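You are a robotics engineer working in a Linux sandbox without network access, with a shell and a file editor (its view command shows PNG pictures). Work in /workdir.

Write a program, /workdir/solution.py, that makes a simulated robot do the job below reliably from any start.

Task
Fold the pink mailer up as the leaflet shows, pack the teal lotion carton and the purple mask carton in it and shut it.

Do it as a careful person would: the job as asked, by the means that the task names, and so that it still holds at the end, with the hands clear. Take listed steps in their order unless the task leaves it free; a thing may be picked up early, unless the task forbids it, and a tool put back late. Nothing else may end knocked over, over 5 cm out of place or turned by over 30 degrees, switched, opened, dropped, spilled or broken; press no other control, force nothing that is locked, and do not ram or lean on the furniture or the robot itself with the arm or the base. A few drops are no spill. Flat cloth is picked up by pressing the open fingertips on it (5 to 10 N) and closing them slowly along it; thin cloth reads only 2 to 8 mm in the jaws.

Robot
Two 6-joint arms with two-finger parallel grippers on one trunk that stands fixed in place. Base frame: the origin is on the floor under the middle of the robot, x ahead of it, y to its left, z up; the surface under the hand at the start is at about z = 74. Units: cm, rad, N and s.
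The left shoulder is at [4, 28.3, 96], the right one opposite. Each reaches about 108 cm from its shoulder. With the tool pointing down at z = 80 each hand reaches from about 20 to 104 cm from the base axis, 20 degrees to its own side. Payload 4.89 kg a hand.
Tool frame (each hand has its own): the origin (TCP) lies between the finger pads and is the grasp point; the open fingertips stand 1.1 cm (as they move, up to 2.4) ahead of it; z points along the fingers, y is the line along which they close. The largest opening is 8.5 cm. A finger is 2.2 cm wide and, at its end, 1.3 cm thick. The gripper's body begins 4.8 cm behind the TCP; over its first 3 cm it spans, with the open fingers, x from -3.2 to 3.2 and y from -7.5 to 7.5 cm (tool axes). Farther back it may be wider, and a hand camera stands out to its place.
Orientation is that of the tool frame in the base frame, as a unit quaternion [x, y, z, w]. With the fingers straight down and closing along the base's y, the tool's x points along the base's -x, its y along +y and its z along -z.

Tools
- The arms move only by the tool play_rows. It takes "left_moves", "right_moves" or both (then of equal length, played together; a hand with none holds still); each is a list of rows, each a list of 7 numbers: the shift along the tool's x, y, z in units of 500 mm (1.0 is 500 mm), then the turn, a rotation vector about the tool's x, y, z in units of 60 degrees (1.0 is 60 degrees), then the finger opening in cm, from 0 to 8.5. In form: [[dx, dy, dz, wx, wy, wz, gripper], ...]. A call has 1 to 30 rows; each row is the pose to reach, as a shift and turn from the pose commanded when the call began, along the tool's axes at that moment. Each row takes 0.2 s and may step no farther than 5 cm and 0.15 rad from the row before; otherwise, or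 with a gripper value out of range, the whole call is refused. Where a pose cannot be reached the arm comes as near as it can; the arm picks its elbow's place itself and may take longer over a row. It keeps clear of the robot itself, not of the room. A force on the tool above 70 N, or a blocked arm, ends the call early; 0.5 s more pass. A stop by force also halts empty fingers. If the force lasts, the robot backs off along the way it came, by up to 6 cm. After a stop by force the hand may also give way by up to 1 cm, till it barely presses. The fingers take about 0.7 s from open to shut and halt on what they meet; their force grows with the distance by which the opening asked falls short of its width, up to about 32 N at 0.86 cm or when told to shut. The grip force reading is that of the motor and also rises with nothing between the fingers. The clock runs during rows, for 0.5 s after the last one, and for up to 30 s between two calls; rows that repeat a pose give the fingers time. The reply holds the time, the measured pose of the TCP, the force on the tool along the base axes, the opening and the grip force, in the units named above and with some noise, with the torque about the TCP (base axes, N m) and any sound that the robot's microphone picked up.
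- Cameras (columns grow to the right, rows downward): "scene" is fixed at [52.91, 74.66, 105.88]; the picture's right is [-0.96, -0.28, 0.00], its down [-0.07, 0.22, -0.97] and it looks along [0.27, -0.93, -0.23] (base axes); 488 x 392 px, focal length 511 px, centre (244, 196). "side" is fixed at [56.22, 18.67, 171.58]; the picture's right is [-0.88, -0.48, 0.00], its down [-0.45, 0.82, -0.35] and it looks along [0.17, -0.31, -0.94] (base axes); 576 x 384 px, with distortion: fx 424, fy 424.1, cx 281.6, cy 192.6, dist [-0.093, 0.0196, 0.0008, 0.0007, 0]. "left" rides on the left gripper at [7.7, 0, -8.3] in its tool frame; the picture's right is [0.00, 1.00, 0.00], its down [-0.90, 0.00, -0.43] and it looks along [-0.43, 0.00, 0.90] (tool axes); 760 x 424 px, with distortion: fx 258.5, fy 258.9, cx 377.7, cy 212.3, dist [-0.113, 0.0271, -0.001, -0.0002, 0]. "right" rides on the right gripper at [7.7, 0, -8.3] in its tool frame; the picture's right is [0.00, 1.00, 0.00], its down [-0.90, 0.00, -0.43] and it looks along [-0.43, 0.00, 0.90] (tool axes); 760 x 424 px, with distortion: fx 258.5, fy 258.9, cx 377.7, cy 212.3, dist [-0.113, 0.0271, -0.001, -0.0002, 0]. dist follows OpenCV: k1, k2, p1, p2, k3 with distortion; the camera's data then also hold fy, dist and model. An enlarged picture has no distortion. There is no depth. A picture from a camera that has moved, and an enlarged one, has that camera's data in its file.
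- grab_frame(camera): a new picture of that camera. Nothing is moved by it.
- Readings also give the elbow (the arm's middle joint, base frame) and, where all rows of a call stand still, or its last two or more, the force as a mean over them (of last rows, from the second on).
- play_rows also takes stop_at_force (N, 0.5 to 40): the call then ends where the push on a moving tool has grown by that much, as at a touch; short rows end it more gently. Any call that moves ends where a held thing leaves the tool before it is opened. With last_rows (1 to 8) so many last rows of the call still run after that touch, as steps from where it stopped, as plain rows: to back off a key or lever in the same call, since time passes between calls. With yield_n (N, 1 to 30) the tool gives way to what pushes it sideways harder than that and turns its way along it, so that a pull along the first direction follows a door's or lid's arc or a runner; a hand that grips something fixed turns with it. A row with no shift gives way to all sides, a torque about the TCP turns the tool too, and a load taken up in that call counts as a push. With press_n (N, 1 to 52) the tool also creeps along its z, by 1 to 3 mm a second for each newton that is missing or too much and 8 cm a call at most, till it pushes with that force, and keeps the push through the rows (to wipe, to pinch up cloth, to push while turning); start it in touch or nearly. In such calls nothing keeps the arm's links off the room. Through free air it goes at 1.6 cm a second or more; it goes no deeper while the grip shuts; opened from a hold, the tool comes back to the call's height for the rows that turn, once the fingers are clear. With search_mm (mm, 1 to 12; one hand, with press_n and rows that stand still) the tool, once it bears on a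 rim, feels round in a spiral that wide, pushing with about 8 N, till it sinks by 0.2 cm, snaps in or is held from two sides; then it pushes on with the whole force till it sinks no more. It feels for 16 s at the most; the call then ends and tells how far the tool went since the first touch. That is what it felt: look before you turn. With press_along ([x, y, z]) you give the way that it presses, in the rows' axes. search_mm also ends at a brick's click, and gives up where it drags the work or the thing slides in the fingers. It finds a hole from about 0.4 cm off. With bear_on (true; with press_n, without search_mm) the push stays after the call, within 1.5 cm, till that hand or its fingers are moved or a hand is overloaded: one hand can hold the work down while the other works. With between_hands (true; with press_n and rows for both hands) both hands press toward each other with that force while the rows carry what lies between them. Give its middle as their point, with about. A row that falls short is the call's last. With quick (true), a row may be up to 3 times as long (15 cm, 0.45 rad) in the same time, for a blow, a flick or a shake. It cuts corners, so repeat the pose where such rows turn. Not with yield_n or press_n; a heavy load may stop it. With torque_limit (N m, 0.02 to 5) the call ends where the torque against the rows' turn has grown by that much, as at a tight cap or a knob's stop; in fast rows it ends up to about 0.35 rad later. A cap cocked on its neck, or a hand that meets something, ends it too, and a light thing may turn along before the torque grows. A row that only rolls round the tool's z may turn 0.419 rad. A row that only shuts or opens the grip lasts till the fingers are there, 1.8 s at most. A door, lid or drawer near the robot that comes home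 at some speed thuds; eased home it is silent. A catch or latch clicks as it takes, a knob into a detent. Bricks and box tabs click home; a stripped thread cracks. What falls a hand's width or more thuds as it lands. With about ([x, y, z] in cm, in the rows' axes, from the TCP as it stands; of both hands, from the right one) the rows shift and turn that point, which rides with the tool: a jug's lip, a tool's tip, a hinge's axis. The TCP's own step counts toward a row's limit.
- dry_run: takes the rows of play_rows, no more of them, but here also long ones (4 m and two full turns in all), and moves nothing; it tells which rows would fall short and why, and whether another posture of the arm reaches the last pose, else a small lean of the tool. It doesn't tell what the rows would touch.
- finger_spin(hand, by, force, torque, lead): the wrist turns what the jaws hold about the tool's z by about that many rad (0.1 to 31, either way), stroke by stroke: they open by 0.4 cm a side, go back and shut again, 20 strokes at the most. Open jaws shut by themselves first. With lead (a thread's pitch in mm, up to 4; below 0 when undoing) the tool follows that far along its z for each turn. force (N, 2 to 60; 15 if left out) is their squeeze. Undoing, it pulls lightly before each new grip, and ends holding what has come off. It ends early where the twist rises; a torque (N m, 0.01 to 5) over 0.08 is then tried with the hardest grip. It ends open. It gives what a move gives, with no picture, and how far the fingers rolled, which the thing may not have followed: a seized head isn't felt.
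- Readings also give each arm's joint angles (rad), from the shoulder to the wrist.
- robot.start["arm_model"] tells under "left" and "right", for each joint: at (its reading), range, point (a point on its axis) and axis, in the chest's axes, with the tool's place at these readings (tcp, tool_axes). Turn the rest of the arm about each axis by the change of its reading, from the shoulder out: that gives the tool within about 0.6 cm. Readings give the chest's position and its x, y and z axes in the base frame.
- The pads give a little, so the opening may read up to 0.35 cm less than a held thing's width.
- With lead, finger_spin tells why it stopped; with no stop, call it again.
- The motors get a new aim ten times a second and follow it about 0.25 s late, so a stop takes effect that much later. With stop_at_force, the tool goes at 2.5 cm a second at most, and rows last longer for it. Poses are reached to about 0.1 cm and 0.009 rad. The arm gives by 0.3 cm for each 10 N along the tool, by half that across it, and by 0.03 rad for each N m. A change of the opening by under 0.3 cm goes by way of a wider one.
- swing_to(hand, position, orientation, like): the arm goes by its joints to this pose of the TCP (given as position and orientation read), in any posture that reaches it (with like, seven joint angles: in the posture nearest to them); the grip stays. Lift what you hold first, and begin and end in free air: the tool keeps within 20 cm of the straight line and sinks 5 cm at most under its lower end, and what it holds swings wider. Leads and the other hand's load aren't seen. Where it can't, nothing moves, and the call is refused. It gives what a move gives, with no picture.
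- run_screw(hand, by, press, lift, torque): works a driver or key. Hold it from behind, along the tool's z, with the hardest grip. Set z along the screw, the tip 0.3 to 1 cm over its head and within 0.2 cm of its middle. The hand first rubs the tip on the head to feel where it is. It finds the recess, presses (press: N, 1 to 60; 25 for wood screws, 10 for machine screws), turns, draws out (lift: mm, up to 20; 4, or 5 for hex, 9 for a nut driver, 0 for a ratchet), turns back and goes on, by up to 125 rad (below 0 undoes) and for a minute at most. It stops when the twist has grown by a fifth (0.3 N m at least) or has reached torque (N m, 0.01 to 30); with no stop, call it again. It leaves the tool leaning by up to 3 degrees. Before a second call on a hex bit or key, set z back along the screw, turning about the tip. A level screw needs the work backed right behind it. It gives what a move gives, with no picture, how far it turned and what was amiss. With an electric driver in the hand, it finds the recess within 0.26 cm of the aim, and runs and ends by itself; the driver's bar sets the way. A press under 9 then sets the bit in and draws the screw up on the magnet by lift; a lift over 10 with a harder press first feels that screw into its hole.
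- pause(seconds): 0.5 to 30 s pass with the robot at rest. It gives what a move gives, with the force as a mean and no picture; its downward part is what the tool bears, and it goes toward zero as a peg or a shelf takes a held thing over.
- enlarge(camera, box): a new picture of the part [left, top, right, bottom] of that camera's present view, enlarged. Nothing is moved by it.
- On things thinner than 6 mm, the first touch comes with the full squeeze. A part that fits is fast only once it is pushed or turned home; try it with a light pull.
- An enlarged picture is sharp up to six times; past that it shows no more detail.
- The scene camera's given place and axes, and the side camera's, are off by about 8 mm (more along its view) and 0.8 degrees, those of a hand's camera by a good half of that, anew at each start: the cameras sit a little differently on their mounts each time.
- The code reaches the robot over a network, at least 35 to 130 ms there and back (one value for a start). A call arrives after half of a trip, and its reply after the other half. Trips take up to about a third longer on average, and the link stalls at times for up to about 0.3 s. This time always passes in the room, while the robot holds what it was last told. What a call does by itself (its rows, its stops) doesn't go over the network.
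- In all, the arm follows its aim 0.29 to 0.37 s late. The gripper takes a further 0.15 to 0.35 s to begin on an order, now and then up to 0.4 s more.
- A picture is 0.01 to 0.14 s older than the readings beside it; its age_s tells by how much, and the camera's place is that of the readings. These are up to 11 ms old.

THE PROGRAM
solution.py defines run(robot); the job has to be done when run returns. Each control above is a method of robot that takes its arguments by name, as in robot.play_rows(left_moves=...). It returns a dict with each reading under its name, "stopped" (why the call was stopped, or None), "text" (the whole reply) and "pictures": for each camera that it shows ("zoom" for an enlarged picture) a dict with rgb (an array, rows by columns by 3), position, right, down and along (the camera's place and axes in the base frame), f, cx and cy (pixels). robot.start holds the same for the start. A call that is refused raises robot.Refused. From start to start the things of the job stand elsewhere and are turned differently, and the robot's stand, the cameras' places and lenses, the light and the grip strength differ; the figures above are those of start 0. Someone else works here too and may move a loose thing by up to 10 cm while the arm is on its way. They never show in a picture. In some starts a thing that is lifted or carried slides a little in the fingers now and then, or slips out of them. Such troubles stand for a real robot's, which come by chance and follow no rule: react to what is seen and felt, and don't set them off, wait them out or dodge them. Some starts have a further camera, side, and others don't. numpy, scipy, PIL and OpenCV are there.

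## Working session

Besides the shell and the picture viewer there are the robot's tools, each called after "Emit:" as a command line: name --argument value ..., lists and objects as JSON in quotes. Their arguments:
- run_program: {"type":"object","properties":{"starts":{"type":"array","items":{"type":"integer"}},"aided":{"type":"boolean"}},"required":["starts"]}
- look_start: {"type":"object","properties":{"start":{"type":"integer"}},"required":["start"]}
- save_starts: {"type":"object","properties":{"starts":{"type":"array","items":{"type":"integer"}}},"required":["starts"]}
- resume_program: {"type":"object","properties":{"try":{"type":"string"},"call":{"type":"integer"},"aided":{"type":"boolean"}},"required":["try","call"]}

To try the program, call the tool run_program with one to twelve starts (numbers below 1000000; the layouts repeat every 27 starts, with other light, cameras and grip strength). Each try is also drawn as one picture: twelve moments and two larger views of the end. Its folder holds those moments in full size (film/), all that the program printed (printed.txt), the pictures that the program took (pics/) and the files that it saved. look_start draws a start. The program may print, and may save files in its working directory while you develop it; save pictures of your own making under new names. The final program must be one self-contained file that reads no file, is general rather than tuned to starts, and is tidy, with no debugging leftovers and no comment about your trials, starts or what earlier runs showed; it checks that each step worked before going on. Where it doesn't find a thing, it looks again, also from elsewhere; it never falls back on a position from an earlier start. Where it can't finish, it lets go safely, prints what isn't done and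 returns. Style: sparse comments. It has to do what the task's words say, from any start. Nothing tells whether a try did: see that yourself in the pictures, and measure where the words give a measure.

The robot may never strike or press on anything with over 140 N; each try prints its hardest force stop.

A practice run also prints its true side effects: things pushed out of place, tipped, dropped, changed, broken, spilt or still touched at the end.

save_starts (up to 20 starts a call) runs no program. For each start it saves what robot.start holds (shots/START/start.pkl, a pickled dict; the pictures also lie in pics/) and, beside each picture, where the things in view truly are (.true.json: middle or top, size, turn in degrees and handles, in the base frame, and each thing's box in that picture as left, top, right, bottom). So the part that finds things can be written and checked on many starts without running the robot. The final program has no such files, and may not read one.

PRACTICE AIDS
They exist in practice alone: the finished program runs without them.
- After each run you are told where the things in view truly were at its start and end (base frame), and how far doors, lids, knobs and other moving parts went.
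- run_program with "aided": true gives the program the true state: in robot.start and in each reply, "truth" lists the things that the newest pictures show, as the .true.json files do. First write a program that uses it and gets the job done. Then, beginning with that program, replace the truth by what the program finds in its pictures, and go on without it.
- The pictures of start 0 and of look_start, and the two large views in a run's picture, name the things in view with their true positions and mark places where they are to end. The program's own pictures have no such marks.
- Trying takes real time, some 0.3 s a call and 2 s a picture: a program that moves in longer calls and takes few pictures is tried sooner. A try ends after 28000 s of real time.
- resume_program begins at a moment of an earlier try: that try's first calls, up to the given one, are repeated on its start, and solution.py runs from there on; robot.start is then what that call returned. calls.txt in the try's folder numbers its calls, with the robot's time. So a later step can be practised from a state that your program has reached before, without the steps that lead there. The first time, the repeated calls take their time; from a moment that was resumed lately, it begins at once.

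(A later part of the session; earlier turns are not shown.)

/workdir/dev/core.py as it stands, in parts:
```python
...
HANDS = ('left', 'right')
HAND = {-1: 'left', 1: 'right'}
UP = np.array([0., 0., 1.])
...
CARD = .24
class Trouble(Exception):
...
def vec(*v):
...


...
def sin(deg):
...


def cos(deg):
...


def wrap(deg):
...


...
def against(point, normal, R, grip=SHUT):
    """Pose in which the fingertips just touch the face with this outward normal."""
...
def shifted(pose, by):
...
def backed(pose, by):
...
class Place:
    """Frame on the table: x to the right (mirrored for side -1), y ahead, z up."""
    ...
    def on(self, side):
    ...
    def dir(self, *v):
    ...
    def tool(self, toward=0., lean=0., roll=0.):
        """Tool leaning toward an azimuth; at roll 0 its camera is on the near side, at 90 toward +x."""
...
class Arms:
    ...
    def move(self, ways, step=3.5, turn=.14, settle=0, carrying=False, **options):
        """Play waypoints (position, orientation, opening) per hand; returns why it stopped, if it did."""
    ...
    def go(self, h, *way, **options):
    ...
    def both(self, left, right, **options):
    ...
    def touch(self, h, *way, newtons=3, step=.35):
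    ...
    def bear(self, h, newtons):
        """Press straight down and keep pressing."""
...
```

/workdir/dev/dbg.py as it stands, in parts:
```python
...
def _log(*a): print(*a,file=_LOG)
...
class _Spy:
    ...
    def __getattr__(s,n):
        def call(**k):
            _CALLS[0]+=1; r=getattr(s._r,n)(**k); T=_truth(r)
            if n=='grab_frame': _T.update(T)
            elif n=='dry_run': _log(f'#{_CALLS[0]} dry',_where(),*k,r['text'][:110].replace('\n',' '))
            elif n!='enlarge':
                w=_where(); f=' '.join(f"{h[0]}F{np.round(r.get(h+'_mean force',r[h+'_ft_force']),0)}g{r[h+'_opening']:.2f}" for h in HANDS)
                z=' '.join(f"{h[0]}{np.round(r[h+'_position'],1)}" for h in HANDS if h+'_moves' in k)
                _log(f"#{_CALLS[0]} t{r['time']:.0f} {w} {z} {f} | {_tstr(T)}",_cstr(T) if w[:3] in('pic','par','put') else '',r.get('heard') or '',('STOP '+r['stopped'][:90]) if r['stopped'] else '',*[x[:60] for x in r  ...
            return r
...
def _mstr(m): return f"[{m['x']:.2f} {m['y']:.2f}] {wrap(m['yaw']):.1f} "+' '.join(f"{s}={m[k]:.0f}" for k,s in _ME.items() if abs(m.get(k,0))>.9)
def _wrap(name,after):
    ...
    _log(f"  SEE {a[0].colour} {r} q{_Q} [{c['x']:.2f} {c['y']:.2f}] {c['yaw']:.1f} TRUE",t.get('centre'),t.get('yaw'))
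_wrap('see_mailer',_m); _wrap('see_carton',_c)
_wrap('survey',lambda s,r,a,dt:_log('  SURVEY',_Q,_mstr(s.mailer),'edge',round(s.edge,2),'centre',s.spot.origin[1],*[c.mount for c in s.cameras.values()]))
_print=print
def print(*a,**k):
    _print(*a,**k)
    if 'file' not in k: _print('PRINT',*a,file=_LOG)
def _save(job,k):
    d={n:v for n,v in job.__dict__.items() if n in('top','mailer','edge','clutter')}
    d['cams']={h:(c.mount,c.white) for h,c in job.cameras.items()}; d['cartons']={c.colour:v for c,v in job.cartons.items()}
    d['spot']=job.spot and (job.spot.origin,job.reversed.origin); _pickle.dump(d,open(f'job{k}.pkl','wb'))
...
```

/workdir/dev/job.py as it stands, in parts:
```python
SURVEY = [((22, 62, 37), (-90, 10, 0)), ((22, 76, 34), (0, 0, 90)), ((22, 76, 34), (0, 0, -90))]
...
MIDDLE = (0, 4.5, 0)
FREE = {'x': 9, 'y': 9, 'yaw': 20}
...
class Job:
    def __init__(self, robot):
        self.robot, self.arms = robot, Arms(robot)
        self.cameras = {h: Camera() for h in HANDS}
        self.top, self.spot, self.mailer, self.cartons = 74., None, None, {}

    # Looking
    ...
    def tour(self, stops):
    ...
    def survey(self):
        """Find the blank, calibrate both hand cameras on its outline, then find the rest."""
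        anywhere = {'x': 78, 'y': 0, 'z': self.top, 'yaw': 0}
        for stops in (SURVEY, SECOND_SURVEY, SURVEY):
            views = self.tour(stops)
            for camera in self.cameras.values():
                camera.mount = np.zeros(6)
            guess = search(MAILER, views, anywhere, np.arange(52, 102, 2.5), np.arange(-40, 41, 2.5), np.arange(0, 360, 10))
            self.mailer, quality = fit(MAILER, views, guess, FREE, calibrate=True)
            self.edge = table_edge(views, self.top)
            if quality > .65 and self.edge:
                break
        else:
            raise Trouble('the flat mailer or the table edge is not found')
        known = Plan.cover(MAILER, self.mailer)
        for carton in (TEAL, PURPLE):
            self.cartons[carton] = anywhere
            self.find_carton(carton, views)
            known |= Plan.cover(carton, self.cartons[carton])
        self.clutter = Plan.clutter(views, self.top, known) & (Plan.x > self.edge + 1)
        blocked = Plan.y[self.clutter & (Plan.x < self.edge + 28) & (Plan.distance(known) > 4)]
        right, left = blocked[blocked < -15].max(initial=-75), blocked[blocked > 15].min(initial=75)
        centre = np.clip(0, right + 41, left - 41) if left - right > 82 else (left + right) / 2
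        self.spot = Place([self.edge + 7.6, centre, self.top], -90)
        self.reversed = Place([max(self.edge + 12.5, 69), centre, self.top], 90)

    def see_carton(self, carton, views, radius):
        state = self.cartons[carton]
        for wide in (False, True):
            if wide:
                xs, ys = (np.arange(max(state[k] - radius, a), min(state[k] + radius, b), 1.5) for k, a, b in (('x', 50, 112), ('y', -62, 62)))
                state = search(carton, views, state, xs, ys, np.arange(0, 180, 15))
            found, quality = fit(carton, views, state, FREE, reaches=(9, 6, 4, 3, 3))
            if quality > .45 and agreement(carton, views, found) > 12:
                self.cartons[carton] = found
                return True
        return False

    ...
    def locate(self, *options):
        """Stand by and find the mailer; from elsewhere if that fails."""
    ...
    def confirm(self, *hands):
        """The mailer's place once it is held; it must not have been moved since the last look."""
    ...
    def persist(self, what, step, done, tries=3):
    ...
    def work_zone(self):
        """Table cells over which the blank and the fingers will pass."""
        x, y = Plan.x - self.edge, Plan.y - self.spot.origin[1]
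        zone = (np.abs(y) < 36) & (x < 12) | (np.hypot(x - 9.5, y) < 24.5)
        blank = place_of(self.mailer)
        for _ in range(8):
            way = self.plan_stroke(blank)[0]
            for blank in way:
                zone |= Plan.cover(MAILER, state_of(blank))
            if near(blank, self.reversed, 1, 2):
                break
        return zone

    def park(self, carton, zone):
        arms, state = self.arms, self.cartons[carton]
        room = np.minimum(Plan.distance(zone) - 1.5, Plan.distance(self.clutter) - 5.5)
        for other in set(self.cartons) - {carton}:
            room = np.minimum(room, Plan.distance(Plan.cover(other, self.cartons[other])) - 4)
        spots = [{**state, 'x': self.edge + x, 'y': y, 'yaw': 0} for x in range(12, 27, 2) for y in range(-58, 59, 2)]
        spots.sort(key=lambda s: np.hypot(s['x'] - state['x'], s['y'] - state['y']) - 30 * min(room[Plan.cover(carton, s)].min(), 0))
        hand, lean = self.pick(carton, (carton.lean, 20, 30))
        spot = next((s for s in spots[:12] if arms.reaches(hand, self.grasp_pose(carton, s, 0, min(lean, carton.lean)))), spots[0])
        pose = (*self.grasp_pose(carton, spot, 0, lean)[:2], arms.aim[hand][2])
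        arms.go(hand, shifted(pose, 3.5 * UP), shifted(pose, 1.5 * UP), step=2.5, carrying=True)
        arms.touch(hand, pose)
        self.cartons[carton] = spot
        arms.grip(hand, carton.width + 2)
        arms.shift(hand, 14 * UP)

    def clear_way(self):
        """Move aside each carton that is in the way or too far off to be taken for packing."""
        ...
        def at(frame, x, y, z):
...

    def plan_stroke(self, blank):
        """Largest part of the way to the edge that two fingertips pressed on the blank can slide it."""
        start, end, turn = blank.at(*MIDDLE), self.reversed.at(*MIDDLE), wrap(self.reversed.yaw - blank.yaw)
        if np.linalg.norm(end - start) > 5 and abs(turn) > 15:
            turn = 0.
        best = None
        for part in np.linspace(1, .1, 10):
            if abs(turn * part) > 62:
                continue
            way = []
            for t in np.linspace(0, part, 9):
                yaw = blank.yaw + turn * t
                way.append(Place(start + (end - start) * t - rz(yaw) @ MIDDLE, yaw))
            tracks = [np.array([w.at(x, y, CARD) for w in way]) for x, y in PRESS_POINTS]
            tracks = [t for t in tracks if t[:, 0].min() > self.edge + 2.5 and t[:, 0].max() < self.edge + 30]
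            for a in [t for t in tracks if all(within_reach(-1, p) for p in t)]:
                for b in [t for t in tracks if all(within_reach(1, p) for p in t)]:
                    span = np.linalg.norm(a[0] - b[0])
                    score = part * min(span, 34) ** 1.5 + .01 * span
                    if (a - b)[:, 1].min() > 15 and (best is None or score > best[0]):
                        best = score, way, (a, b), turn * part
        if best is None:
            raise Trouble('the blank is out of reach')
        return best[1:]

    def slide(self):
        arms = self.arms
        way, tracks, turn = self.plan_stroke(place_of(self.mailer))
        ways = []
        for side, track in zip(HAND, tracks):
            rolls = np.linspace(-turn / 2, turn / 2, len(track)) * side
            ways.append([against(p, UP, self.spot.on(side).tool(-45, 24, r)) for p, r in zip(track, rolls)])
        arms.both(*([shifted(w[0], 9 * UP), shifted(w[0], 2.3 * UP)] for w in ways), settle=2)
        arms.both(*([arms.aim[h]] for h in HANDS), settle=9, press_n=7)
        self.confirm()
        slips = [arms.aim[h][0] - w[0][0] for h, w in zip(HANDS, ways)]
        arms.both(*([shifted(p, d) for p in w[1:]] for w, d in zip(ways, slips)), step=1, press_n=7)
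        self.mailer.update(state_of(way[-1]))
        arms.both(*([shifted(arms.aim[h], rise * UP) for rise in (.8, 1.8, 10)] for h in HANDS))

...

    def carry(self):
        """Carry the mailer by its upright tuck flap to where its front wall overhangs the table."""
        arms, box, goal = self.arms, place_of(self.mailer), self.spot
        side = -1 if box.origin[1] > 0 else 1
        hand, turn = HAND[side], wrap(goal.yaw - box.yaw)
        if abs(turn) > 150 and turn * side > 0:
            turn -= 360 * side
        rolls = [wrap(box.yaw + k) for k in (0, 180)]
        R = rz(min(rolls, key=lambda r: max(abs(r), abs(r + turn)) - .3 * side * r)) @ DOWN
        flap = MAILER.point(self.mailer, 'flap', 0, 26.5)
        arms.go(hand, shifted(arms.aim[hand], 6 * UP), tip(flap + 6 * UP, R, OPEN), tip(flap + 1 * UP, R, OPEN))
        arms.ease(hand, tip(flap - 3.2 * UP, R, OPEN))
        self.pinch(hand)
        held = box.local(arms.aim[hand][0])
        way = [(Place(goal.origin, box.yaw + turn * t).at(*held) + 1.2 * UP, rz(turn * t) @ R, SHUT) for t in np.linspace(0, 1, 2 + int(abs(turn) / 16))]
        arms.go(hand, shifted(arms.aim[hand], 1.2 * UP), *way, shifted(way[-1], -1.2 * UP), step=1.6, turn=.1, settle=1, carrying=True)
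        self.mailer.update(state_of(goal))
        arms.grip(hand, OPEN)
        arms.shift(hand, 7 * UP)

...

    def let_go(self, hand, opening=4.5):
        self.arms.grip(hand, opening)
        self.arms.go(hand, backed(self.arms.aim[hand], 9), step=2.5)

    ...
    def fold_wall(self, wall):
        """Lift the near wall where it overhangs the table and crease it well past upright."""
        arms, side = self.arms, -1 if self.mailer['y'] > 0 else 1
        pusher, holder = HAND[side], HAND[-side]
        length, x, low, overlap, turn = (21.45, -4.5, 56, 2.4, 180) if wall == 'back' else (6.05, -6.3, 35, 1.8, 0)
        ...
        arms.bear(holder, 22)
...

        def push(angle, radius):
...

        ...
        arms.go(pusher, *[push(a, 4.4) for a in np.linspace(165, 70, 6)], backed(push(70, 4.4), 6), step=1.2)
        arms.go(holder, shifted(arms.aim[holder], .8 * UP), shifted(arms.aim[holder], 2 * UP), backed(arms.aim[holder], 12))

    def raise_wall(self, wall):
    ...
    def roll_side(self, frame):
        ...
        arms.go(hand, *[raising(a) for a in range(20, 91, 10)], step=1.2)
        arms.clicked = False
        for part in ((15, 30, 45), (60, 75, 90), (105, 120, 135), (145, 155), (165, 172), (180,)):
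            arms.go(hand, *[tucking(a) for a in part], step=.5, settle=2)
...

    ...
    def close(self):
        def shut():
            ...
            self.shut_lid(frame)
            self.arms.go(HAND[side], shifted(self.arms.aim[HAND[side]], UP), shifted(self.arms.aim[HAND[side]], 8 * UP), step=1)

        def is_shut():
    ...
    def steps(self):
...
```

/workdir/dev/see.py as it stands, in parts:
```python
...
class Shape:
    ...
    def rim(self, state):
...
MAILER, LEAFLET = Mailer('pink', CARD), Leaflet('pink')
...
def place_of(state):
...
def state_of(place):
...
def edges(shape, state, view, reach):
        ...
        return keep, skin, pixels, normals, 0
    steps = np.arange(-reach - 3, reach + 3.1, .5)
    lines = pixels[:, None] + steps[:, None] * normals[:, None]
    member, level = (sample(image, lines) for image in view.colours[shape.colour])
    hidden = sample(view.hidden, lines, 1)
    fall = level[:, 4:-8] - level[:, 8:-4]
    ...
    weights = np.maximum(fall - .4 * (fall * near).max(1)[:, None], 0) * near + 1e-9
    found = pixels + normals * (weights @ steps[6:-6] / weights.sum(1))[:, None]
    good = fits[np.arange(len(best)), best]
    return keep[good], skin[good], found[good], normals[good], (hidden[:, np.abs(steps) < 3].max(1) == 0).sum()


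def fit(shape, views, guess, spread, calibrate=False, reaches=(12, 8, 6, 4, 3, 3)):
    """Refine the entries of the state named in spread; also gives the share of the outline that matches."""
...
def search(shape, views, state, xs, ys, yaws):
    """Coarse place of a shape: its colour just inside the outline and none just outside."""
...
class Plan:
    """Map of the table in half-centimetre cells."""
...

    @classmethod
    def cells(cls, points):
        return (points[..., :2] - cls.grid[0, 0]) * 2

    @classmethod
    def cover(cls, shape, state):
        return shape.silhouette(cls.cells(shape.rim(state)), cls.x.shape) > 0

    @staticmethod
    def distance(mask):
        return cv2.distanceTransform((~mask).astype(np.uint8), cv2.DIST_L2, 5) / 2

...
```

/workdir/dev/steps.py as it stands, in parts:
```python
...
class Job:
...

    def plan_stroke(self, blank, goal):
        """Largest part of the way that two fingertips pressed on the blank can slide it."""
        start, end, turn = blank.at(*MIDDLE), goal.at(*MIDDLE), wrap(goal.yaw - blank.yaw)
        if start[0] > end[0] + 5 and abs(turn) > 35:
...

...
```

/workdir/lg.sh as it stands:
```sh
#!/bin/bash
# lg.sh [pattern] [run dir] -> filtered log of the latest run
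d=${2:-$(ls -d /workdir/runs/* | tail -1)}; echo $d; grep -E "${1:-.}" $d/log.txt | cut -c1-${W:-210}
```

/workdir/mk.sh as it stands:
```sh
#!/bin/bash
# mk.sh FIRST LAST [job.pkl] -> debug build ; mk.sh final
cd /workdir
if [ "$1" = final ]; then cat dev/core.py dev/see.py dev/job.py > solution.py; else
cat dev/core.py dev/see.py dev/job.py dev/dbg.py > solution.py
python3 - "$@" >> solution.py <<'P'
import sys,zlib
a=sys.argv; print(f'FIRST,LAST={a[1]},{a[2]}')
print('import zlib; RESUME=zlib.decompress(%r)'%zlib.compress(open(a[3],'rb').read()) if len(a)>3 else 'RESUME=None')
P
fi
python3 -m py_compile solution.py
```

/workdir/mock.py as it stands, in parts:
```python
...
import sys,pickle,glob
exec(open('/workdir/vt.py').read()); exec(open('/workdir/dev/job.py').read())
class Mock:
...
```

View /workdir/m.png

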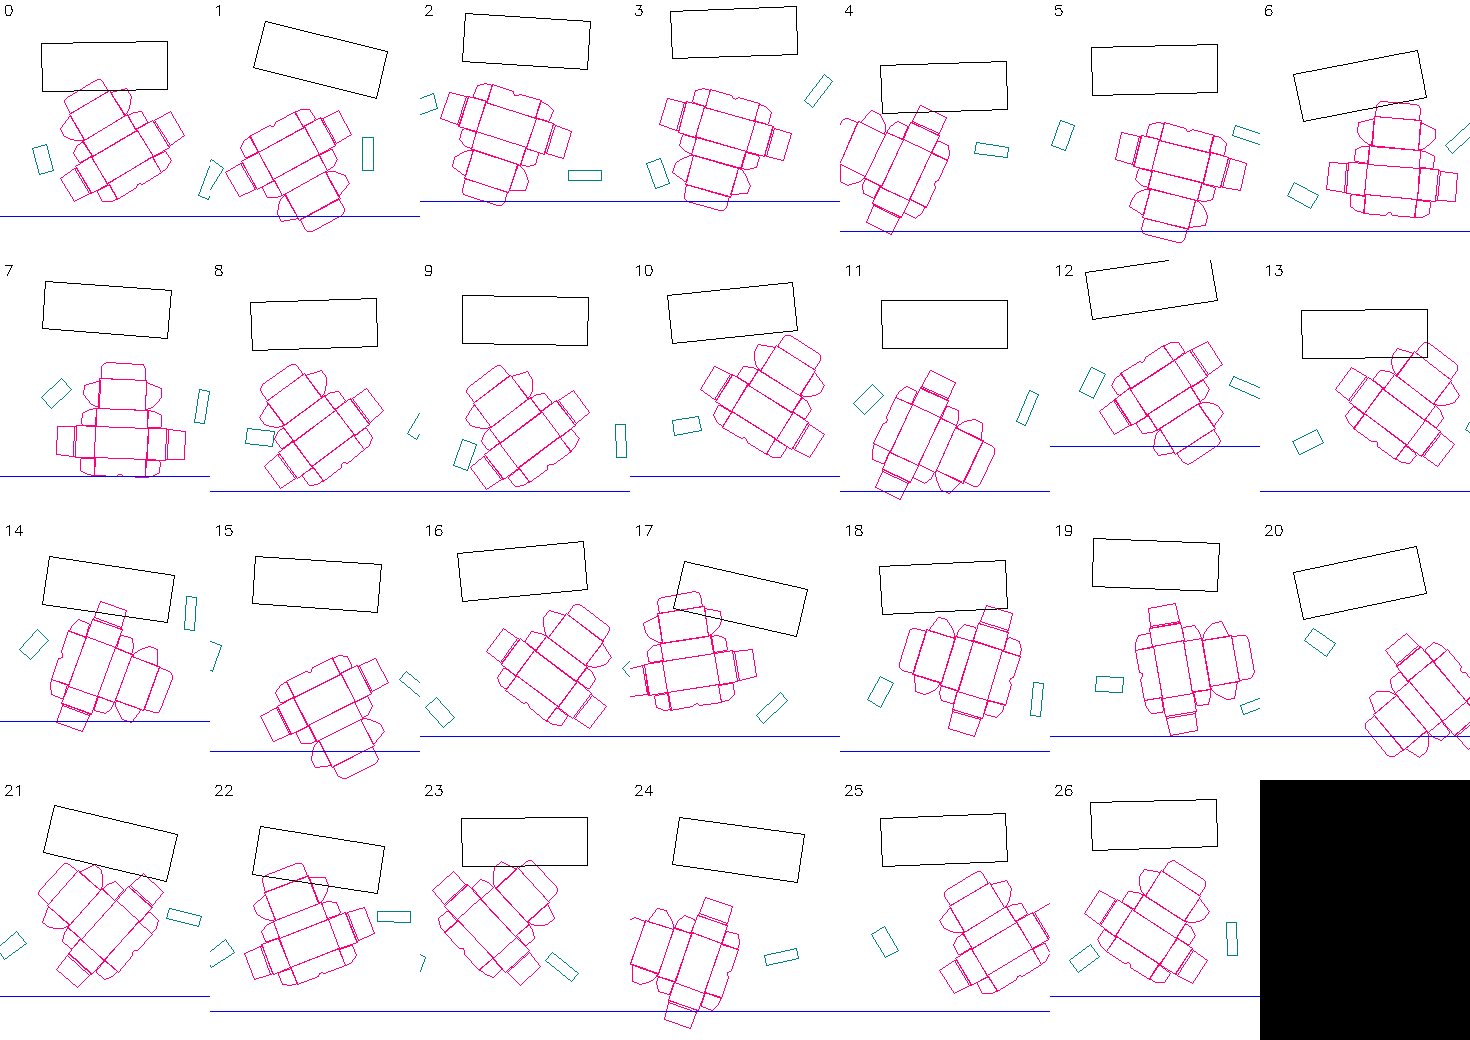

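```bash
cd /workdir && python3 - <<'P'
s=open('dev/see.py').read()
s=s.replace('''    steps = np.arange(-reach - 3, reach + 3.1, .5)
    lines = pixels[:, None] + steps[:, None] * normals[:, None]
''','''    steps = np.arange(-reach - 3, reach + 3.1, .5)
    zoom = np.maximum(1, 28 / np.linalg.norm(shape.rim(state)[keep] - view.position, axis=1))[:, None]
    lines = pixels[:, None] + steps[:, None] * (normals * zoom)[:, None]
''').replace('''    found = pixels + normals * (weights''','''    found = pixels + normals * zoom * (weights''').replace("found[good], normals[good], (hidden","found[good], (normals / zoom)[good], (hidden")
s=s.replace('''    @staticmethod
    def distance(mask):''','''    @classmethod
    def local(cls, place):
        return np.moveaxis((cls.grid - place.origin[:2]) @ place.axes[:2, :2], -1, 0)

    @staticmethod
    def distance(mask):''')
open('dev/see.py','w').write(s)

s=open('dev/job.py').read()
s=s.replace('''        self.top, self.spot, self.mailer, self.cartons = 74., None, None, {}
''','''        self.top, self.spot, self.mailer, self.leaflet, self.cartons = 74., None, None, None, {}
''')
s=s.replace('''        known = Plan.cover(MAILER, self.mailer)
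        for carton''','''        self.see_leaflet(views)
        known = Plan.cover(MAILER, self.mailer)
        for carton''')
s=s.replace('''    def see_carton(self, carton, views, radius):''','''    def see_leaflet(self, views):
        guess = self.leaflet or {'x': self.edge + 43, 'y': 0, 'z': self.top, 'yaw': -90}
        xs, ys = (np.arange(-r, r + 1, 1.5) for r in ((12, 12) if self.leaflet else (19.5, 42)))
        guess = search(LEAFLET, views, guess, guess['x'] + xs, guess['y'] + ys, np.arange(-135, -44, 5))
        found, quality = fit(LEAFLET, views, guess, FREE)
        if quality > .5:
            self.leaflet = found
        return quality > .5

    def see_carton(self, carton, views, radius):''')
s=s.replace('''            way = self.plan_stroke(blank)[0]
''','''            way = self.plan_stroke(blank, self.reversed)[0]
''')
s=s.replace('''        for other in set(self.cartons) - {carton}:''','''        if self.leaflet:
            x, y = Plan.local(place_of(self.leaflet))
            room = np.minimum(room, np.maximum(np.abs(x) - LEAFLET.width / 2, -y) - 10)
        for other in set(self.cartons) - {carton}:''')
s=s.replace('''    def plan_stroke(self, blank):
        """Largest part of the way to the edge that two fingertips pressed on the blank can slide it."""
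        start, end, turn = blank.at(*MIDDLE), self.reversed.at(*MIDDLE), wrap(self.reversed.yaw - blank.yaw)''','''    def plan_stroke(self, blank, goal):
        """Largest part of the way to the goal that two fingertips pressed on the blank can slide it."""
        start, end, turn = blank.at(*MIDDLE), goal.at(*MIDDLE), wrap(goal.yaw - blank.yaw)''')
a=s.index('    def slide(self):'); b=s.index('    def carry(self):')
s=s[:a]+'''    def slide(self, goal):
        arms, blank = self.arms, place_of(self.mailer)
        way, tracks, turn = self.plan_stroke(blank, goal)
        ways = []
        for side, track in zip(HAND, tracks):
            rolls = np.linspace(-turn / 2, turn / 2, len(track)) * side
            ways.append([against(p, UP, self.spot.on(side).tool(-45, 24, r)) for p, r in zip(track, rolls)])
        arms.both(*([shifted(w[0], 11 * UP)] for w in ways), settle=2)
        self.confirm()
        arms.both(*([shifted(w[0], 2.5 * UP)] for w in ways), step=2.5)
        if arms.move({h: [shifted(w[0], .6 * UP)] for h, w in zip(HANDS, ways)}, step=1, stop_at_force=5):
            raise Trouble('something lies on the blank')
        arms.both(*([shifted(w[0], -.6 * UP)] for w in ways), step=.4, settle=1)
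        arms.both(*([shifted(p, -.6 * UP) for p in w[1:]] for w in ways), step=1, settle=1)
        self.mailer.update(state_of(way[-1]))
        arms.both(*([shifted(w[-1], rise * UP) for rise in (0, .8, 2, 10)] for w in ways))

    def catch(self):
        """Where along the leaflet the blank is caught under it, and how deep."""
        if self.leaflet:
            x, y, _ = place_of(self.leaflet).local(MAILER.rim(self.mailer)).T
            under = (np.abs(x) < LEAFLET.width / 2) & (y > 0)
            if under.any():
                return np.average(x[under], weights=y[under]), y[under].max()

    def push_leaflet(self):
        """One hand pins the blank while the other pushes the leaflet's stand off it."""
        arms, board, (along, depth) = self.arms, place_of(self.leaflet), self.catch()
        board = Place(board.at(np.clip(along, -18, 18), 0, 0), board.yaw)
        side = -1 if board.origin[1] > 0 else 1
        pusher, holder = HAND[side], HAND[-side]
        x, y = Plan.local(board)
        firm = (Plan.distance(~Plan.cover(MAILER, self.mailer)) > 2.5) & (Plan.x > self.edge + 2)
        point = Plan.grid[firm][np.argmin((2 * np.abs(x) + np.abs(y + 18))[firm])]
        hold = against(vec(*point, self.top + CARD), UP, board.on(-side).tool(0, 50, -90))
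        normal, height = board.dir(0, -sin(LEAFLET.slope), cos(LEAFLET.slope)), 2.
        push = against(board.at(0, height * cos(LEAFLET.slope), .4 + height * sin(LEAFLET.slope)), normal, board.on(side).tool(-60, 42))
        arms.go(holder, shifted(hold, 10 * UP), shifted(hold, 1 * UP), settle=1)
        arms.bear(holder, 28)
        self.confirm(pusher)
        arms.go(pusher, shifted(push, board.dir(0, -3, 9)), shifted(push, board.dir(0, -2, 0)), step=2.5, settle=1)
        for k in np.linspace(0, depth + 1.2, 6):
            arms.touch(pusher, shifted(push, board.dir(0, k, 0)), newtons=30, step=.5)
        arms.go(pusher, backed(arms.aim[pusher], 4), shifted(backed(arms.aim[pusher], 6), 10 * UP), step=2.5)
        self.lift_off(holder)

    def free_blank(self):
        """Draw a caught leaflet forward with the blank, so that it ends where it stood once pushed off."""
        def free():
            self.locate()
            self.see_leaflet(self.views) or self.see_leaflet(self.tour(SURVEY[:1]))
            return not self.catch()

        if self.catch():
            (along, depth), blank = self.catch(), place_of(self.mailer)
            draw = (depth + 1.2) * (1 - abs(along) / LEAFLET.width)
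            self.slide(Place(blank.origin - place_of(self.leaflet).dir(0, draw, 0), blank.yaw))
            if not free():
                self.persist('free the blank from the leaflet', self.push_leaflet, free)

    def bring_to_edge(self):
        def in_place():
            blank = self.locate()
            off = blank.origin - self.reversed.origin
            self.see_leaflet(self.views)
            for carton in self.cartons:
                self.see_carton(carton, self.views, 12)
            return abs(wrap(blank.yaw - self.reversed.yaw)) < 6 and abs(off[0]) < 1.5 and abs(off[1]) < 2.5

        def stroke():
            self.clear_way()
            self.free_blank()
            self.slide(self.reversed)

        if not in_place():
            self.persist('slide the blank to the edge', stroke, in_place, 8)

'''+s[b:]
s=s.replace('''    def let_go(self, hand''','''    def lift_off(self, hand):
        pose = self.arms.aim[hand]
        self.arms.go(hand, shifted(pose, .8 * UP), shifted(pose, 2 * UP), shifted(backed(pose, 6), 8 * UP))

    def let_go(self, hand''')
s=s.replace('''        arms.go(holder, shifted(arms.aim[holder], .8 * UP), shifted(arms.aim[holder], 2 * UP), backed(arms.aim[holder], 12))
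''','''        self.lift_off(holder)
''').replace('''            self.arms.go(HAND[side], shifted(self.arms.aim[HAND[side]], UP), shifted(self.arms.aim[HAND[side]], 8 * UP), step=1)
''','''            self.lift_off(HAND[side])
''').replace("        arms.clicked = False\n","")
open('dev/job.py','w').write(s)

s=open('dev/dbg.py').read()
s=s.replace("_wrap('see_mailer',_m);","_wrap('see_leaflet',lambda s,r,a,dt:_log('  LEAF',r,_Q,s.leaflet and _mstr(s.leaflet),s.catch())); _wrap('see_mailer',_m);")
s=s.replace("in('top','mailer','edge','clutter')","in('top','mailer','edge','clutter','leaflet')")
s=s.replace('''_print=print
def print(*a,**k):
    _print(*a,**k)
''','''_print=print; _NP=[0]
def print(*a,**k):
    _print(*a,**k)
''')
s=s.replace("            _CALLS[0]+=1; r=","            if _CALLS[0]>MAXCALLS: raise SystemExit('call limit')\n            _CALLS[0]+=1; r=")
open('dev/dbg.py','w').write(s)
s=open('mk.sh').read()
s=s.replace("a=sys.argv; print(f'FIRST,LAST={a[1]},{a[2]}')","import os; a=sys.argv; print(f'FIRST,LAST,MAXCALLS={a[1]},{a[2]},{os.environ.get(\"N\",900)}')")
open('mk.sh','w').write(s)
P
cat mock.py | head -70; N=130 ./mk.sh 0 1
```

```text
"""Kinematic stand-in for the robot: catches Python errors and over-long rows, lists the parking plans."""
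import sys,pickle,glob
exec(open('/workdir/vt.py').read()); exec(open('/workdir/dev/job.py').read())
class Mock:
    class Refused(Exception): pass
    def __init__(s,n):
        s.start=pickle.load(open(f'/workdir/shots/{n}/start.pkl','rb')); s.r={k:v for k,v in s.start.items() if k not in('pictures',)}; s.r['stopped']=None; s.t=0
        s.p={h:(vec(*s.r[h+'_position']),Rot.from_quat(s.r[h+'_orientation']).as_matrix()) for h in HANDS}
        s.files=sorted(glob.glob(f'/workdir/runs/031_start{n}/pics/*.png'))[-6:]; s.k=0
    def play_rows(s,**k):
        for h in HANDS:
            if h+'_moves' not in k: continue
            p0,R0=p,R=s.p[h]; assert 1<=len(k[h+'_moves'])<=30
            for row in k[h+'_moves']:
                q,Q=p0+R0@vec(*row[:3])*50,R0@rotv(vec(*row[3:6])*np.pi/3)
                assert np.linalg.norm(q-p)<5 and np.linalg.norm(turn_between(R,Q))<.15; p,R=q,Q
                assert abs(split(R)[2])<2.5,np.degrees(split(R))
            s.p[h]=p,R; g=row[6]
            s.r.update({h+'_position':list(p),h+'_orientation':list(Rot.from_matrix(R).as_quat()),h+'_opening':{0:.3,4:5,2.4:3.4}.get(round(g,2),g)})
        s.t+=.6+.2*len(k.get('left_moves') or k['right_moves']); return dict(s.r)
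    def pause(s,seconds): s.t+=seconds; return dict(s.r)
    def dry_run(s,**k): return {'text':'every row is in reach'}
    def grab_frame(s,camera):
        s.k+=1; return {'pictures':{camera:pic(s.files[(s.k-1)%6])}}
if __name__=='__main__':
    sv=Job.survey
    def survey(j):
        sv(j); print('edge',j.edge,j.spot.origin)
        Job.see_mailer=lambda j,v,o=({},),r=0: j.mailer.update(o[0]) or True
        Job.see_carton=lambda *a: True; Job.look=lambda j,*h:[None]; Job.is_inside=lambda *a:True
    Job.survey=survey; pk=Job.park
    def park(j,c,z): a=fmt(j.cartons[c]); pk(j,c,z); print('park',c.colour,a,'->',fmt(j.cartons[c]))
    Job.park=park; sl=Job.slide
    def slide(j): sl(j); print('slide',fmt(j.mailer))
    Job.slide=slide
    m=Mock(int(sys.argv[1])); t=time.time(); run(m); print(m.t,time.time()-t)
```

Emit:
run_program --starts '[22]' --aided true

```text
start 22: the program crashed; ended at 230 s after 131 calls; force stops 0; side effects: care box front is still touched; care box left inner is still touched; picture: runs/036_start22/film.png
truly, at the start (base frame, cm): pink mailer middle [75.5, 1.2, 74.2], turned -69.0 degrees; teal lotion carton middle [72.1, 31.4, 74.9], turned 124.0 degrees; pink mailer inside top [75.9, 1.3, 74.4], turned -69.0 degrees; purple mask carton middle [84.4, -27.0, 74.9], turned 89.0 degrees; pink mailer left inner wall middle [69.0, 18.6, 74.1], turned to -0.0 degrees (shut 90.0, open 0.0); pink mailer right front ear middle [71.7, -11.7, 74.4], turned to -0.0 degrees (shut 90.0, open 0.0); pink mailer left wall top middle [70.1, 15.5, 74.1], turned to 0.0 degrees (shut 90.0, open 0.0); clamp bar middle [73.0, 44.8, 75.4], turned 0.0 degrees; pink mailer left front ear middle [64.2, 8.4, 74.2], turned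 to 0.7 degrees (shut 90.0, open 0.0); pink mailer left outer wall middle [71.3, 12.3, 74.1], turned to 0.7 degrees (shut 90.0, open 0.0); clamp bar middle [73.0, 49.0, 75.4], turned 0.0 degrees; pink mailer front wall middle [67.9, -1.7, 74.2], turned to -0.0 degrees (shut 90.0, open 0.0); bar rest middle [73.0, 49.0, 74.5], turned 0.0 degrees; pink mailer right wall top middle [80.9, -13.2, 74.3], turned to -0.0 degrees (shut 90.0, open 0.0); pink mailer right inner wall middle [82.0, -16.2, 74.2], turned to -0.0 degrees (shut 90.0, open 0.0); pink mailer right outer wall middle [79.7, -10.0, 74.3], turned to -1.3 degrees (shut 90.0, open 0.0)
truly, at the end (base frame, cm): pink mailer middle [80.8, -9.5, 74.2], turned -67.0 degrees; teal lotion carton middle [72.1, 31.4, 74.9], turned 124.0 degrees; pink mailer inside top [81.2, -9.3, 74.3], turned -67.0 degrees; purple mask carton middle [79.4, -32.2, 74.9], turned 0.0 degrees; pink mailer left inner wall middle [73.4, 7.5, 74.1], turned to 0.2 degrees (shut 90.0, open 0.0); pink mailer left wall top middle [74.8, 4.5, 74.1], turned to -0.2 degrees (shut 90.0, open 0.0); pink mailer right front ear middle [77.7, -22.6, 74.2], turned to 1.3 degrees (shut 90.0, open 0.0); pink mailer front wall middle [73.4, -12.8, 74.1], turned to 0.0 degrees (shut 90.0, open 0.0); pink mailer left outer wall middle [76.1, 1.4, 74.2], turned to -0.0 degrees (shut 90.0, open 0.0); pink mailer left front ear middle [69.2, -2.9, 74.2], turned to 1.3 degrees (shut 90.0, open 0.0); pink mailer right outer wall middle [85.6, -20.4, 74.1], turned to -0.0 degrees (shut 90.0, open 0.0); pink mailer left back ear middle [84.0, 3.6, 74.3], turned to 0.8 degrees (shut 90.0, open 0.0); pink mailer right wall top middle [86.9, -23.5, 74.1], turned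 to 0.0 degrees (shut 90.0, open 0.0); pink mailer right inner wall middle [88.3, -26.5, 74.1], turned to 0.0 degrees (shut 90.0, open 0.0); pink mailer right back ear middle [92.5, -16.2, 74.2], turned to -0.0 degrees (shut 90.0, open 0.0); pink mailer back wall middle [88.4, -6.2, 74.2], turned to 1.5 degrees (shut 90.0, open 0.0)
truly, parts that move: pink mailer left inner wall turns from 90 (shut) to 0 (open) degrees: -0 at the start, -0 to 0.3 on the way, 0.2 at the end; pink mailer right front ear turns from 90 (shut) to 0 (open) degrees: -0 at the start, -0 to 1.3 on the way, 1.3 at the end; pink mailer left wall top turns from 90 (shut) to 0 (open) degrees: 0 at the start, -0.3 to 0.1 on the way, -0.2 at the end; pink mailer left front ear turns from 90 (shut) to 0 (open) degrees: 0.7 at the start, 0.7 to 1.3 on the way, 1.3 at the end; pink mailer left outer wall turns from 90 (shut) to 0 (open) degrees: 0.7 at the start, -0.2 to 1.5 on the way, -0 at the end; pink mailer front wall turns from 90 (shut) to 0 (open) degrees: -0 at the start, -0.1 to 0.3 on the way, 0 at the end; pink mailer right wall top turns from 90 (shut) to 0 (open) degrees: -0 at the start, -0.6 to 0.2 on the way, 0 at the end; pink mailer right inner wall turns from 90 (shut) to 0 (open) degrees: -0 at the start, -0.5 to 0.1 on the way, 0 at the end
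free the blank from the leaflet: the mailer has moved
slide the blank to the edge: could not free the blank from the leaflet
call limit
```

```bash
cd /workdir && W=170 ./lg.sh 'slide|PRINT|push_l|LEAF|lift_off' | head -48
```

```text
/workdir/runs/036_start22
  LEAF True [np.float64(0.92)] [100.21 -2.06] -99.2  (np.float64(-5.7150290894432025), np.float64(6.647264284211805))
  LEAF True [np.float64(1.0)] [103.70 -3.47] -94.0  (np.float64(-5.944597362783085), np.float64(7.277366730629017))
#54 t98 slide:867 l[76.8  9.6 88. ] r[ 81.6 -17.2  87.9] lF[ 1. -0. -0.]g0.00 rF[1. 0. 0.]g0.00 | [86.1, -7.2, 74.2] -61 t1    
#57 t100 slide:869 l[76.9  9.5 79.5] r[ 81.7 -17.4  79.4] lF[-1. -1. -0.]g0.00 rF[-0. -1.  1.]g0.00 | [86.1, -7.3, 74.2] -61 t1    
#58 t101 slide:870 l[76.9  9.5 77.6] r[ 81.7 -17.4  77.5] lF[ 1.  0. -1.]g0.00 rF[-0.  0.  0.]g0.00 | [86.0, -7.3, 74.2] -61 t1    
#59 t103 slide:872 l[76.9  9.6 76.9] r[ 81.6 -17.4  76.9] lF[-0.  0.  5.]g0.00 rF[1. 1. 4.]g0.00 | [85.9, -7.4, 74.2] -61 t0 B=3   
#60 t107 slide:873 l[67.7 10.2 76.8] r[ 72.5 -16.8  76.9] lF[ 4. -1. 10.]g0.00 rF[ 2. -0. 10.]g0.00 | [79.3, -7.2, 74.2] -62 t0 B=3 lfe=1   
#61 t109 slide:875 l[67.6 10.3 86.9] r[ 72.4 -16.8  86.8] lF[ 0. -1.  0.]g0.00 rF[ 0. -0.  0.]g0.00 | [80.2, -7.2, 74.3] -62 t1 lfe=1 ro=-1   
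  LEAF True [np.float64(0.98)] [103.05 -5.99] -88.1  (np.float64(-5.650415788045122), np.float64(6.057987007827519))
#65 t116 push_leaflet:897 l[85.   0.8 77.5] lF[ 0. -0.  0.]g0.00 rF[ 1.  0. -0.]g0.00 | [84.9, -7.1, 74.3] -63 t1 L=1 lfe=1 ro=-1   
#66 t118 push_leaflet:898 l[85.1  0.7 76.6] lF[-3. -0. 18.]g0.00 rF[ 0.  0. -0.]g0.00 | [85.4, -7.3, 74.2] -63 t1 B=2 lfe=1 ro=-1 lo=1   
PRINT free the blank from the leaflet: the mailer has moved
  LEAF True [np.float64(0.96)] [106.50 -5.77] -87.7  (np.float64(-5.4522254718233425), np.float64(5.859302414638704))
#73 t134 push_leaflet:897 l[88.3  0.9 76.7] lF[-2. -0. 11.]g0.00 rF[0. 0. 0.]g0.00 | [85.3, -7.3, 74.3] -63 t1 L=1 T=-2 lbe=1 lo=1   
#74 t137 push_leaflet:898 l[88.3  0.9 76.6] lF[-7.  2. 25.]g0.00 rF[0. 0. 0.]g0.00 | [85.4, -7.4, 74.2] -62 t1 L=1 T=-2 lbe=1 lo=2   
#76 t144 push_leaflet:900 r[103.5  -1.4  78. ] lF[-10.   9.  34.]g0.00 rF[ 0. -1.  1.]g0.00 | [85.4, -7.4, 74.2] -62 t1 L=1 T=-2 lbe=1 lo=2   
#77 t145 push_leaflet:902 r[103.7  -1.4  78. ] lF[-12.  10.  35.]g0.00 rF[0. 0. 0.]g0.00 | [85.4, -7.4, 74.3] -62 t1 L=1 T=-2 lbe=1 lo=2    right hand out of reach, appro
#78 t146 push_leaflet:902 r[103.8  -1.4  78. ] lF[-8.  4. 31.]g0.00 rF[-1.  1.  0.]g0.00 | [85.5, -7.4, 74.2] -62 t1 L=1 T=-2 lbe=1 lo=2    right hand out of reach, appro
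#79 t147 push_leaflet:902 r[103.8  -1.4  78. ] lF[-2. -5. 22.]g0.00 rF[-0.  0.  0.]g0.00 | [85.5, -7.4, 74.2] -62 t1 L=1 T=-2 lbe=1 lo=2    right hand out of reach, appro
#80 t148 push_leaflet:902 r[103.9  -1.4  78.1] lF[-9.  7. 34.]g0.00 rF[ 0. -0. -0.]g0.00 | [85.5, -7.4, 74.2] -62 t1 L=1 T=-2 lbe=1 lo=2    right hand out of reach, appro
#81 t149 push_leaflet:902 r[103.9  -1.5  78.1] lF[-1. -6. 23.]g0.00 rF[ 0.  0. -0.]g0.00 | [85.5, -7.4, 74.3] -62 t1 L=1 T=-2 lbe=1 lo=2    right hand out of reach, appro
#82 t150 push_leaflet:902 r[103.9  -1.5  78.1] lF[-1. -5. 23.]g0.00 rF[-0. -0.  0.]g0.00 | [85.5, -7.4, 74.3] -62 t1 L=1 T=-2 lbe=1 lo=2    right hand out of reach, appro
#83 t152 push_leaflet:903 r[100.6  -3.7  92.4] lF[-3. -2. 26.]g0.00 rF[1. 0. 1.]g0.00 | [85.5, -7.4, 74.3] -62 t1 L=1 T=-2 lbe=1 lo=2   
#84 t154 lift_off:995 l[88.   5.2 87.2] lF[ 0. -0.  0.]g0.00 rF[-0. -0.  0.]g0.00 | [85.5, -7.5, 74.3] -62 t1 L=1 T=-2   
  LEAF True [np.float64(1.01)] [106.49 -5.81] -87.5  (np.float64(-5.231740122751847), np.float64(5.755372979929545))
#88 t165 push_leaflet:897 l[88.5  0.3 76.7] lF[-3.  3. 11.]g0.00 rF[ 0. -0.  0.]g0.00 | [85.3, -7.7, 74.3] -62 t1 L=1 T=-2 lo=1   
#89 t167 push_leaflet:898 l[88.5  0.4 76.6] lF[-4.  1. 24.]g0.00 rF[ 0. -0.  0.]g0.00 | [85.3, -7.7, 74.2] -62 t0 L=2 T=-2 lbe=1 lo=1   
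#91 t174 push_leaflet:900 r[103.4  -1.6  78.3] lF[ 3. -5. 22.]g0.00 rF[-0.  0.  0.]g0.00 | [85.2, -8.1, 74.2] -63 t1 L=2 T=-2 lbe=1 lo=1   
#92 t175 push_leaflet:902 r[104.   -1.6  78.2] lF[-3.  9. 35.]g0.00 rF[ 1. -0.  1.]g0.00 | [85.1, -8.1, 74.2] -63 t1 L=2 T=-2 lbe=1 lo=1    right hand out of reach, appro
#93 t176 push_leaflet:902 r[104.   -1.7  78.2] lF[ 2. -6. 18.]g0.00 rF[ 0. -1.  1.]g0.00 | [85.1, -8.1, 74.2] -63 t1 L=2 T=-2 lbe=1 lo=1    right hand out of reach, appro
#94 t177 push_leaflet:902 r[104.   -1.7  78.2] lF[-8.  6. 32.]g0.00 rF[0. 0. 1.]g0.00 | [85.1, -8.2, 74.2] -63 t1 L=2 T=-2 lbe=1 lo=1    right hand out of reach, approach
#95 t178 push_leaflet:902 r[104.1  -1.7  78.3] lF[-5.  9. 34.]g0.00 rF[ 0. -1.  1.]g0.00 | [85.1, -8.2, 74.2] -63 t1 L=2 T=-2 lbe=1 lo=1    right hand out of reach, appro
#96 t179 push_leaflet:902 r[104.1  -1.8  78.2] lF[-8. 12. 40.]g0.00 rF[ 0. -1. -0.]g0.00 | [85.1, -8.2, 74.2] -63 t0 L=2 T=-2 lbe=2 lo=1    right hand out of reach, appro
#97 t180 push_leaflet:902 r[104.1  -1.8  78.2] lF[-11.  12.  36.]g0.00 rF[-0.  0.  0.]g0.00 | [85.0, -8.2, 74.2] -63 t1 L=2 T=-2 lbe=2 lo=1    right hand out of reach, ap
#98 t182 push_leaflet:903 r[100.7  -4.1  92.7] lF[-2. -1. 25.]g0.00 rF[0. 0. 0.]g0.00 | [85.0, -8.3, 74.2] -63 t0 L=2 T=-2 lbe=2 lo=1   
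#99 t184 lift_off:995 l[88.3  4.7 87. ] lF[0. 0. 0.]g0.00 rF[ 0.  0. -0.]g0.00 | [84.9, -8.4, 74.3] -64 t1 L=1 T=-2   
  LEAF True [np.float64(1.04)] [106.63 -6.96] -87.7  (np.float64(-5.357747980147303), np.float64(5.178426514874665))
PRINT slide the blank to the edge: could not free the blank from the leaflet
  LEAF True [np.float64(0.98)] [106.70 -7.25] -87.6  (np.float64(-5.499500757490328), np.float64(4.947374198473723))
#125 t223 slide:867 l[76.2  8.2 88. ] r[ 78.8 -18.8  87.9] lF[ 1. -0.  0.]g0.00 rF[1. 0. 0.]g0.00 | [84.1, -9.2, 74.2] -66 t1 lbe=1 ro=-1   
#128 t225 slide:869 l[76.   8.2 79.4] r[ 78.9 -18.9  79.5] lF[ 1.  0. -0.]g0.00 rF[-1.  0. -0.]g0.00 | [84.1, -9.2, 74.2] -66 t1 lbe=1   
#129 t226 slide:870 l[75.9  8.1 77.4] r[ 78.8 -19.   77.5] lF[ 1. -0. -0.]g0.00 rF[ 0.  0. -1.]g0.00 | [84.1, -9.2, 74.2] -66 t1 lbe=1 ro=-1   
#130 t228 slide:872 l[76.   8.2 76.8] r[ 78.7 -19.   76.8] lF[-2.  2. 11.]g0.00 rF[-4. -3. 14.]g0.00 | [84.0, -9.2, 74.1] -66 t0 B=2   
#131 t230 slide:873 l[71.1  8.  76.8] r[ 73.7 -19.2  76.9] lF[ 4.  0. 11.]g0.00 rF[-5. -3. 16.]g0.00 | [80.9, -9.5, 74.1] -67 t0 B=2 rfe=1 lfe=1   
```

View /workdir/runs/036_start22/film.png

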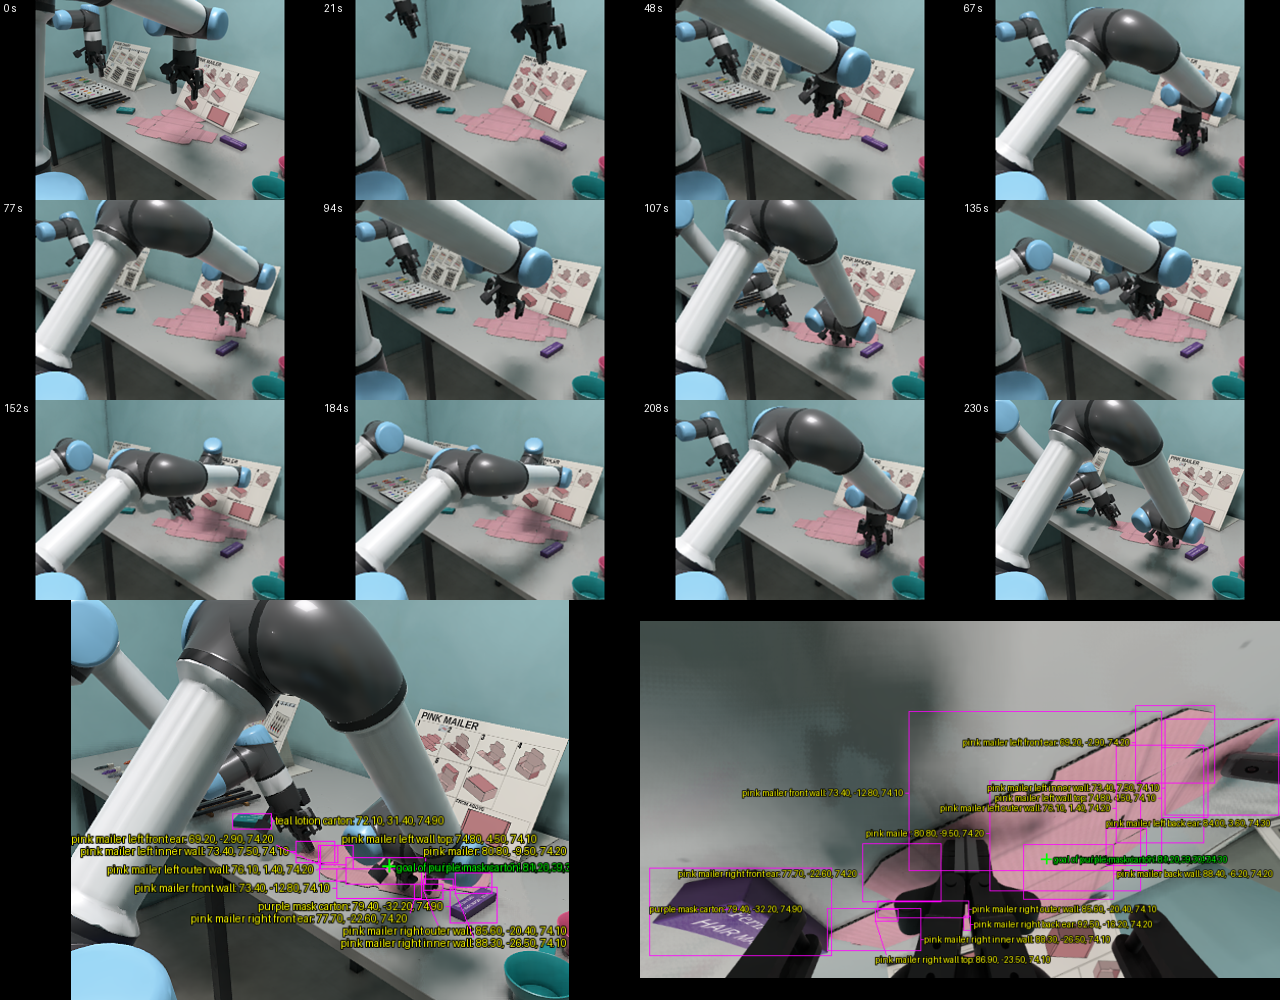

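```bash
cd /workdir
sed -i 's/shifted(w\[0\], -.6 \* UP)/shifted(w[0], -1.1 * UP)/; s/shifted(p, -.6 \* UP) for p in w\[1:\]/shifted(p, -1.1 * UP) for p in w[1:]/' dev/job.py; N=100 ./mk.sh 0 1
```

```text
(no output)
```

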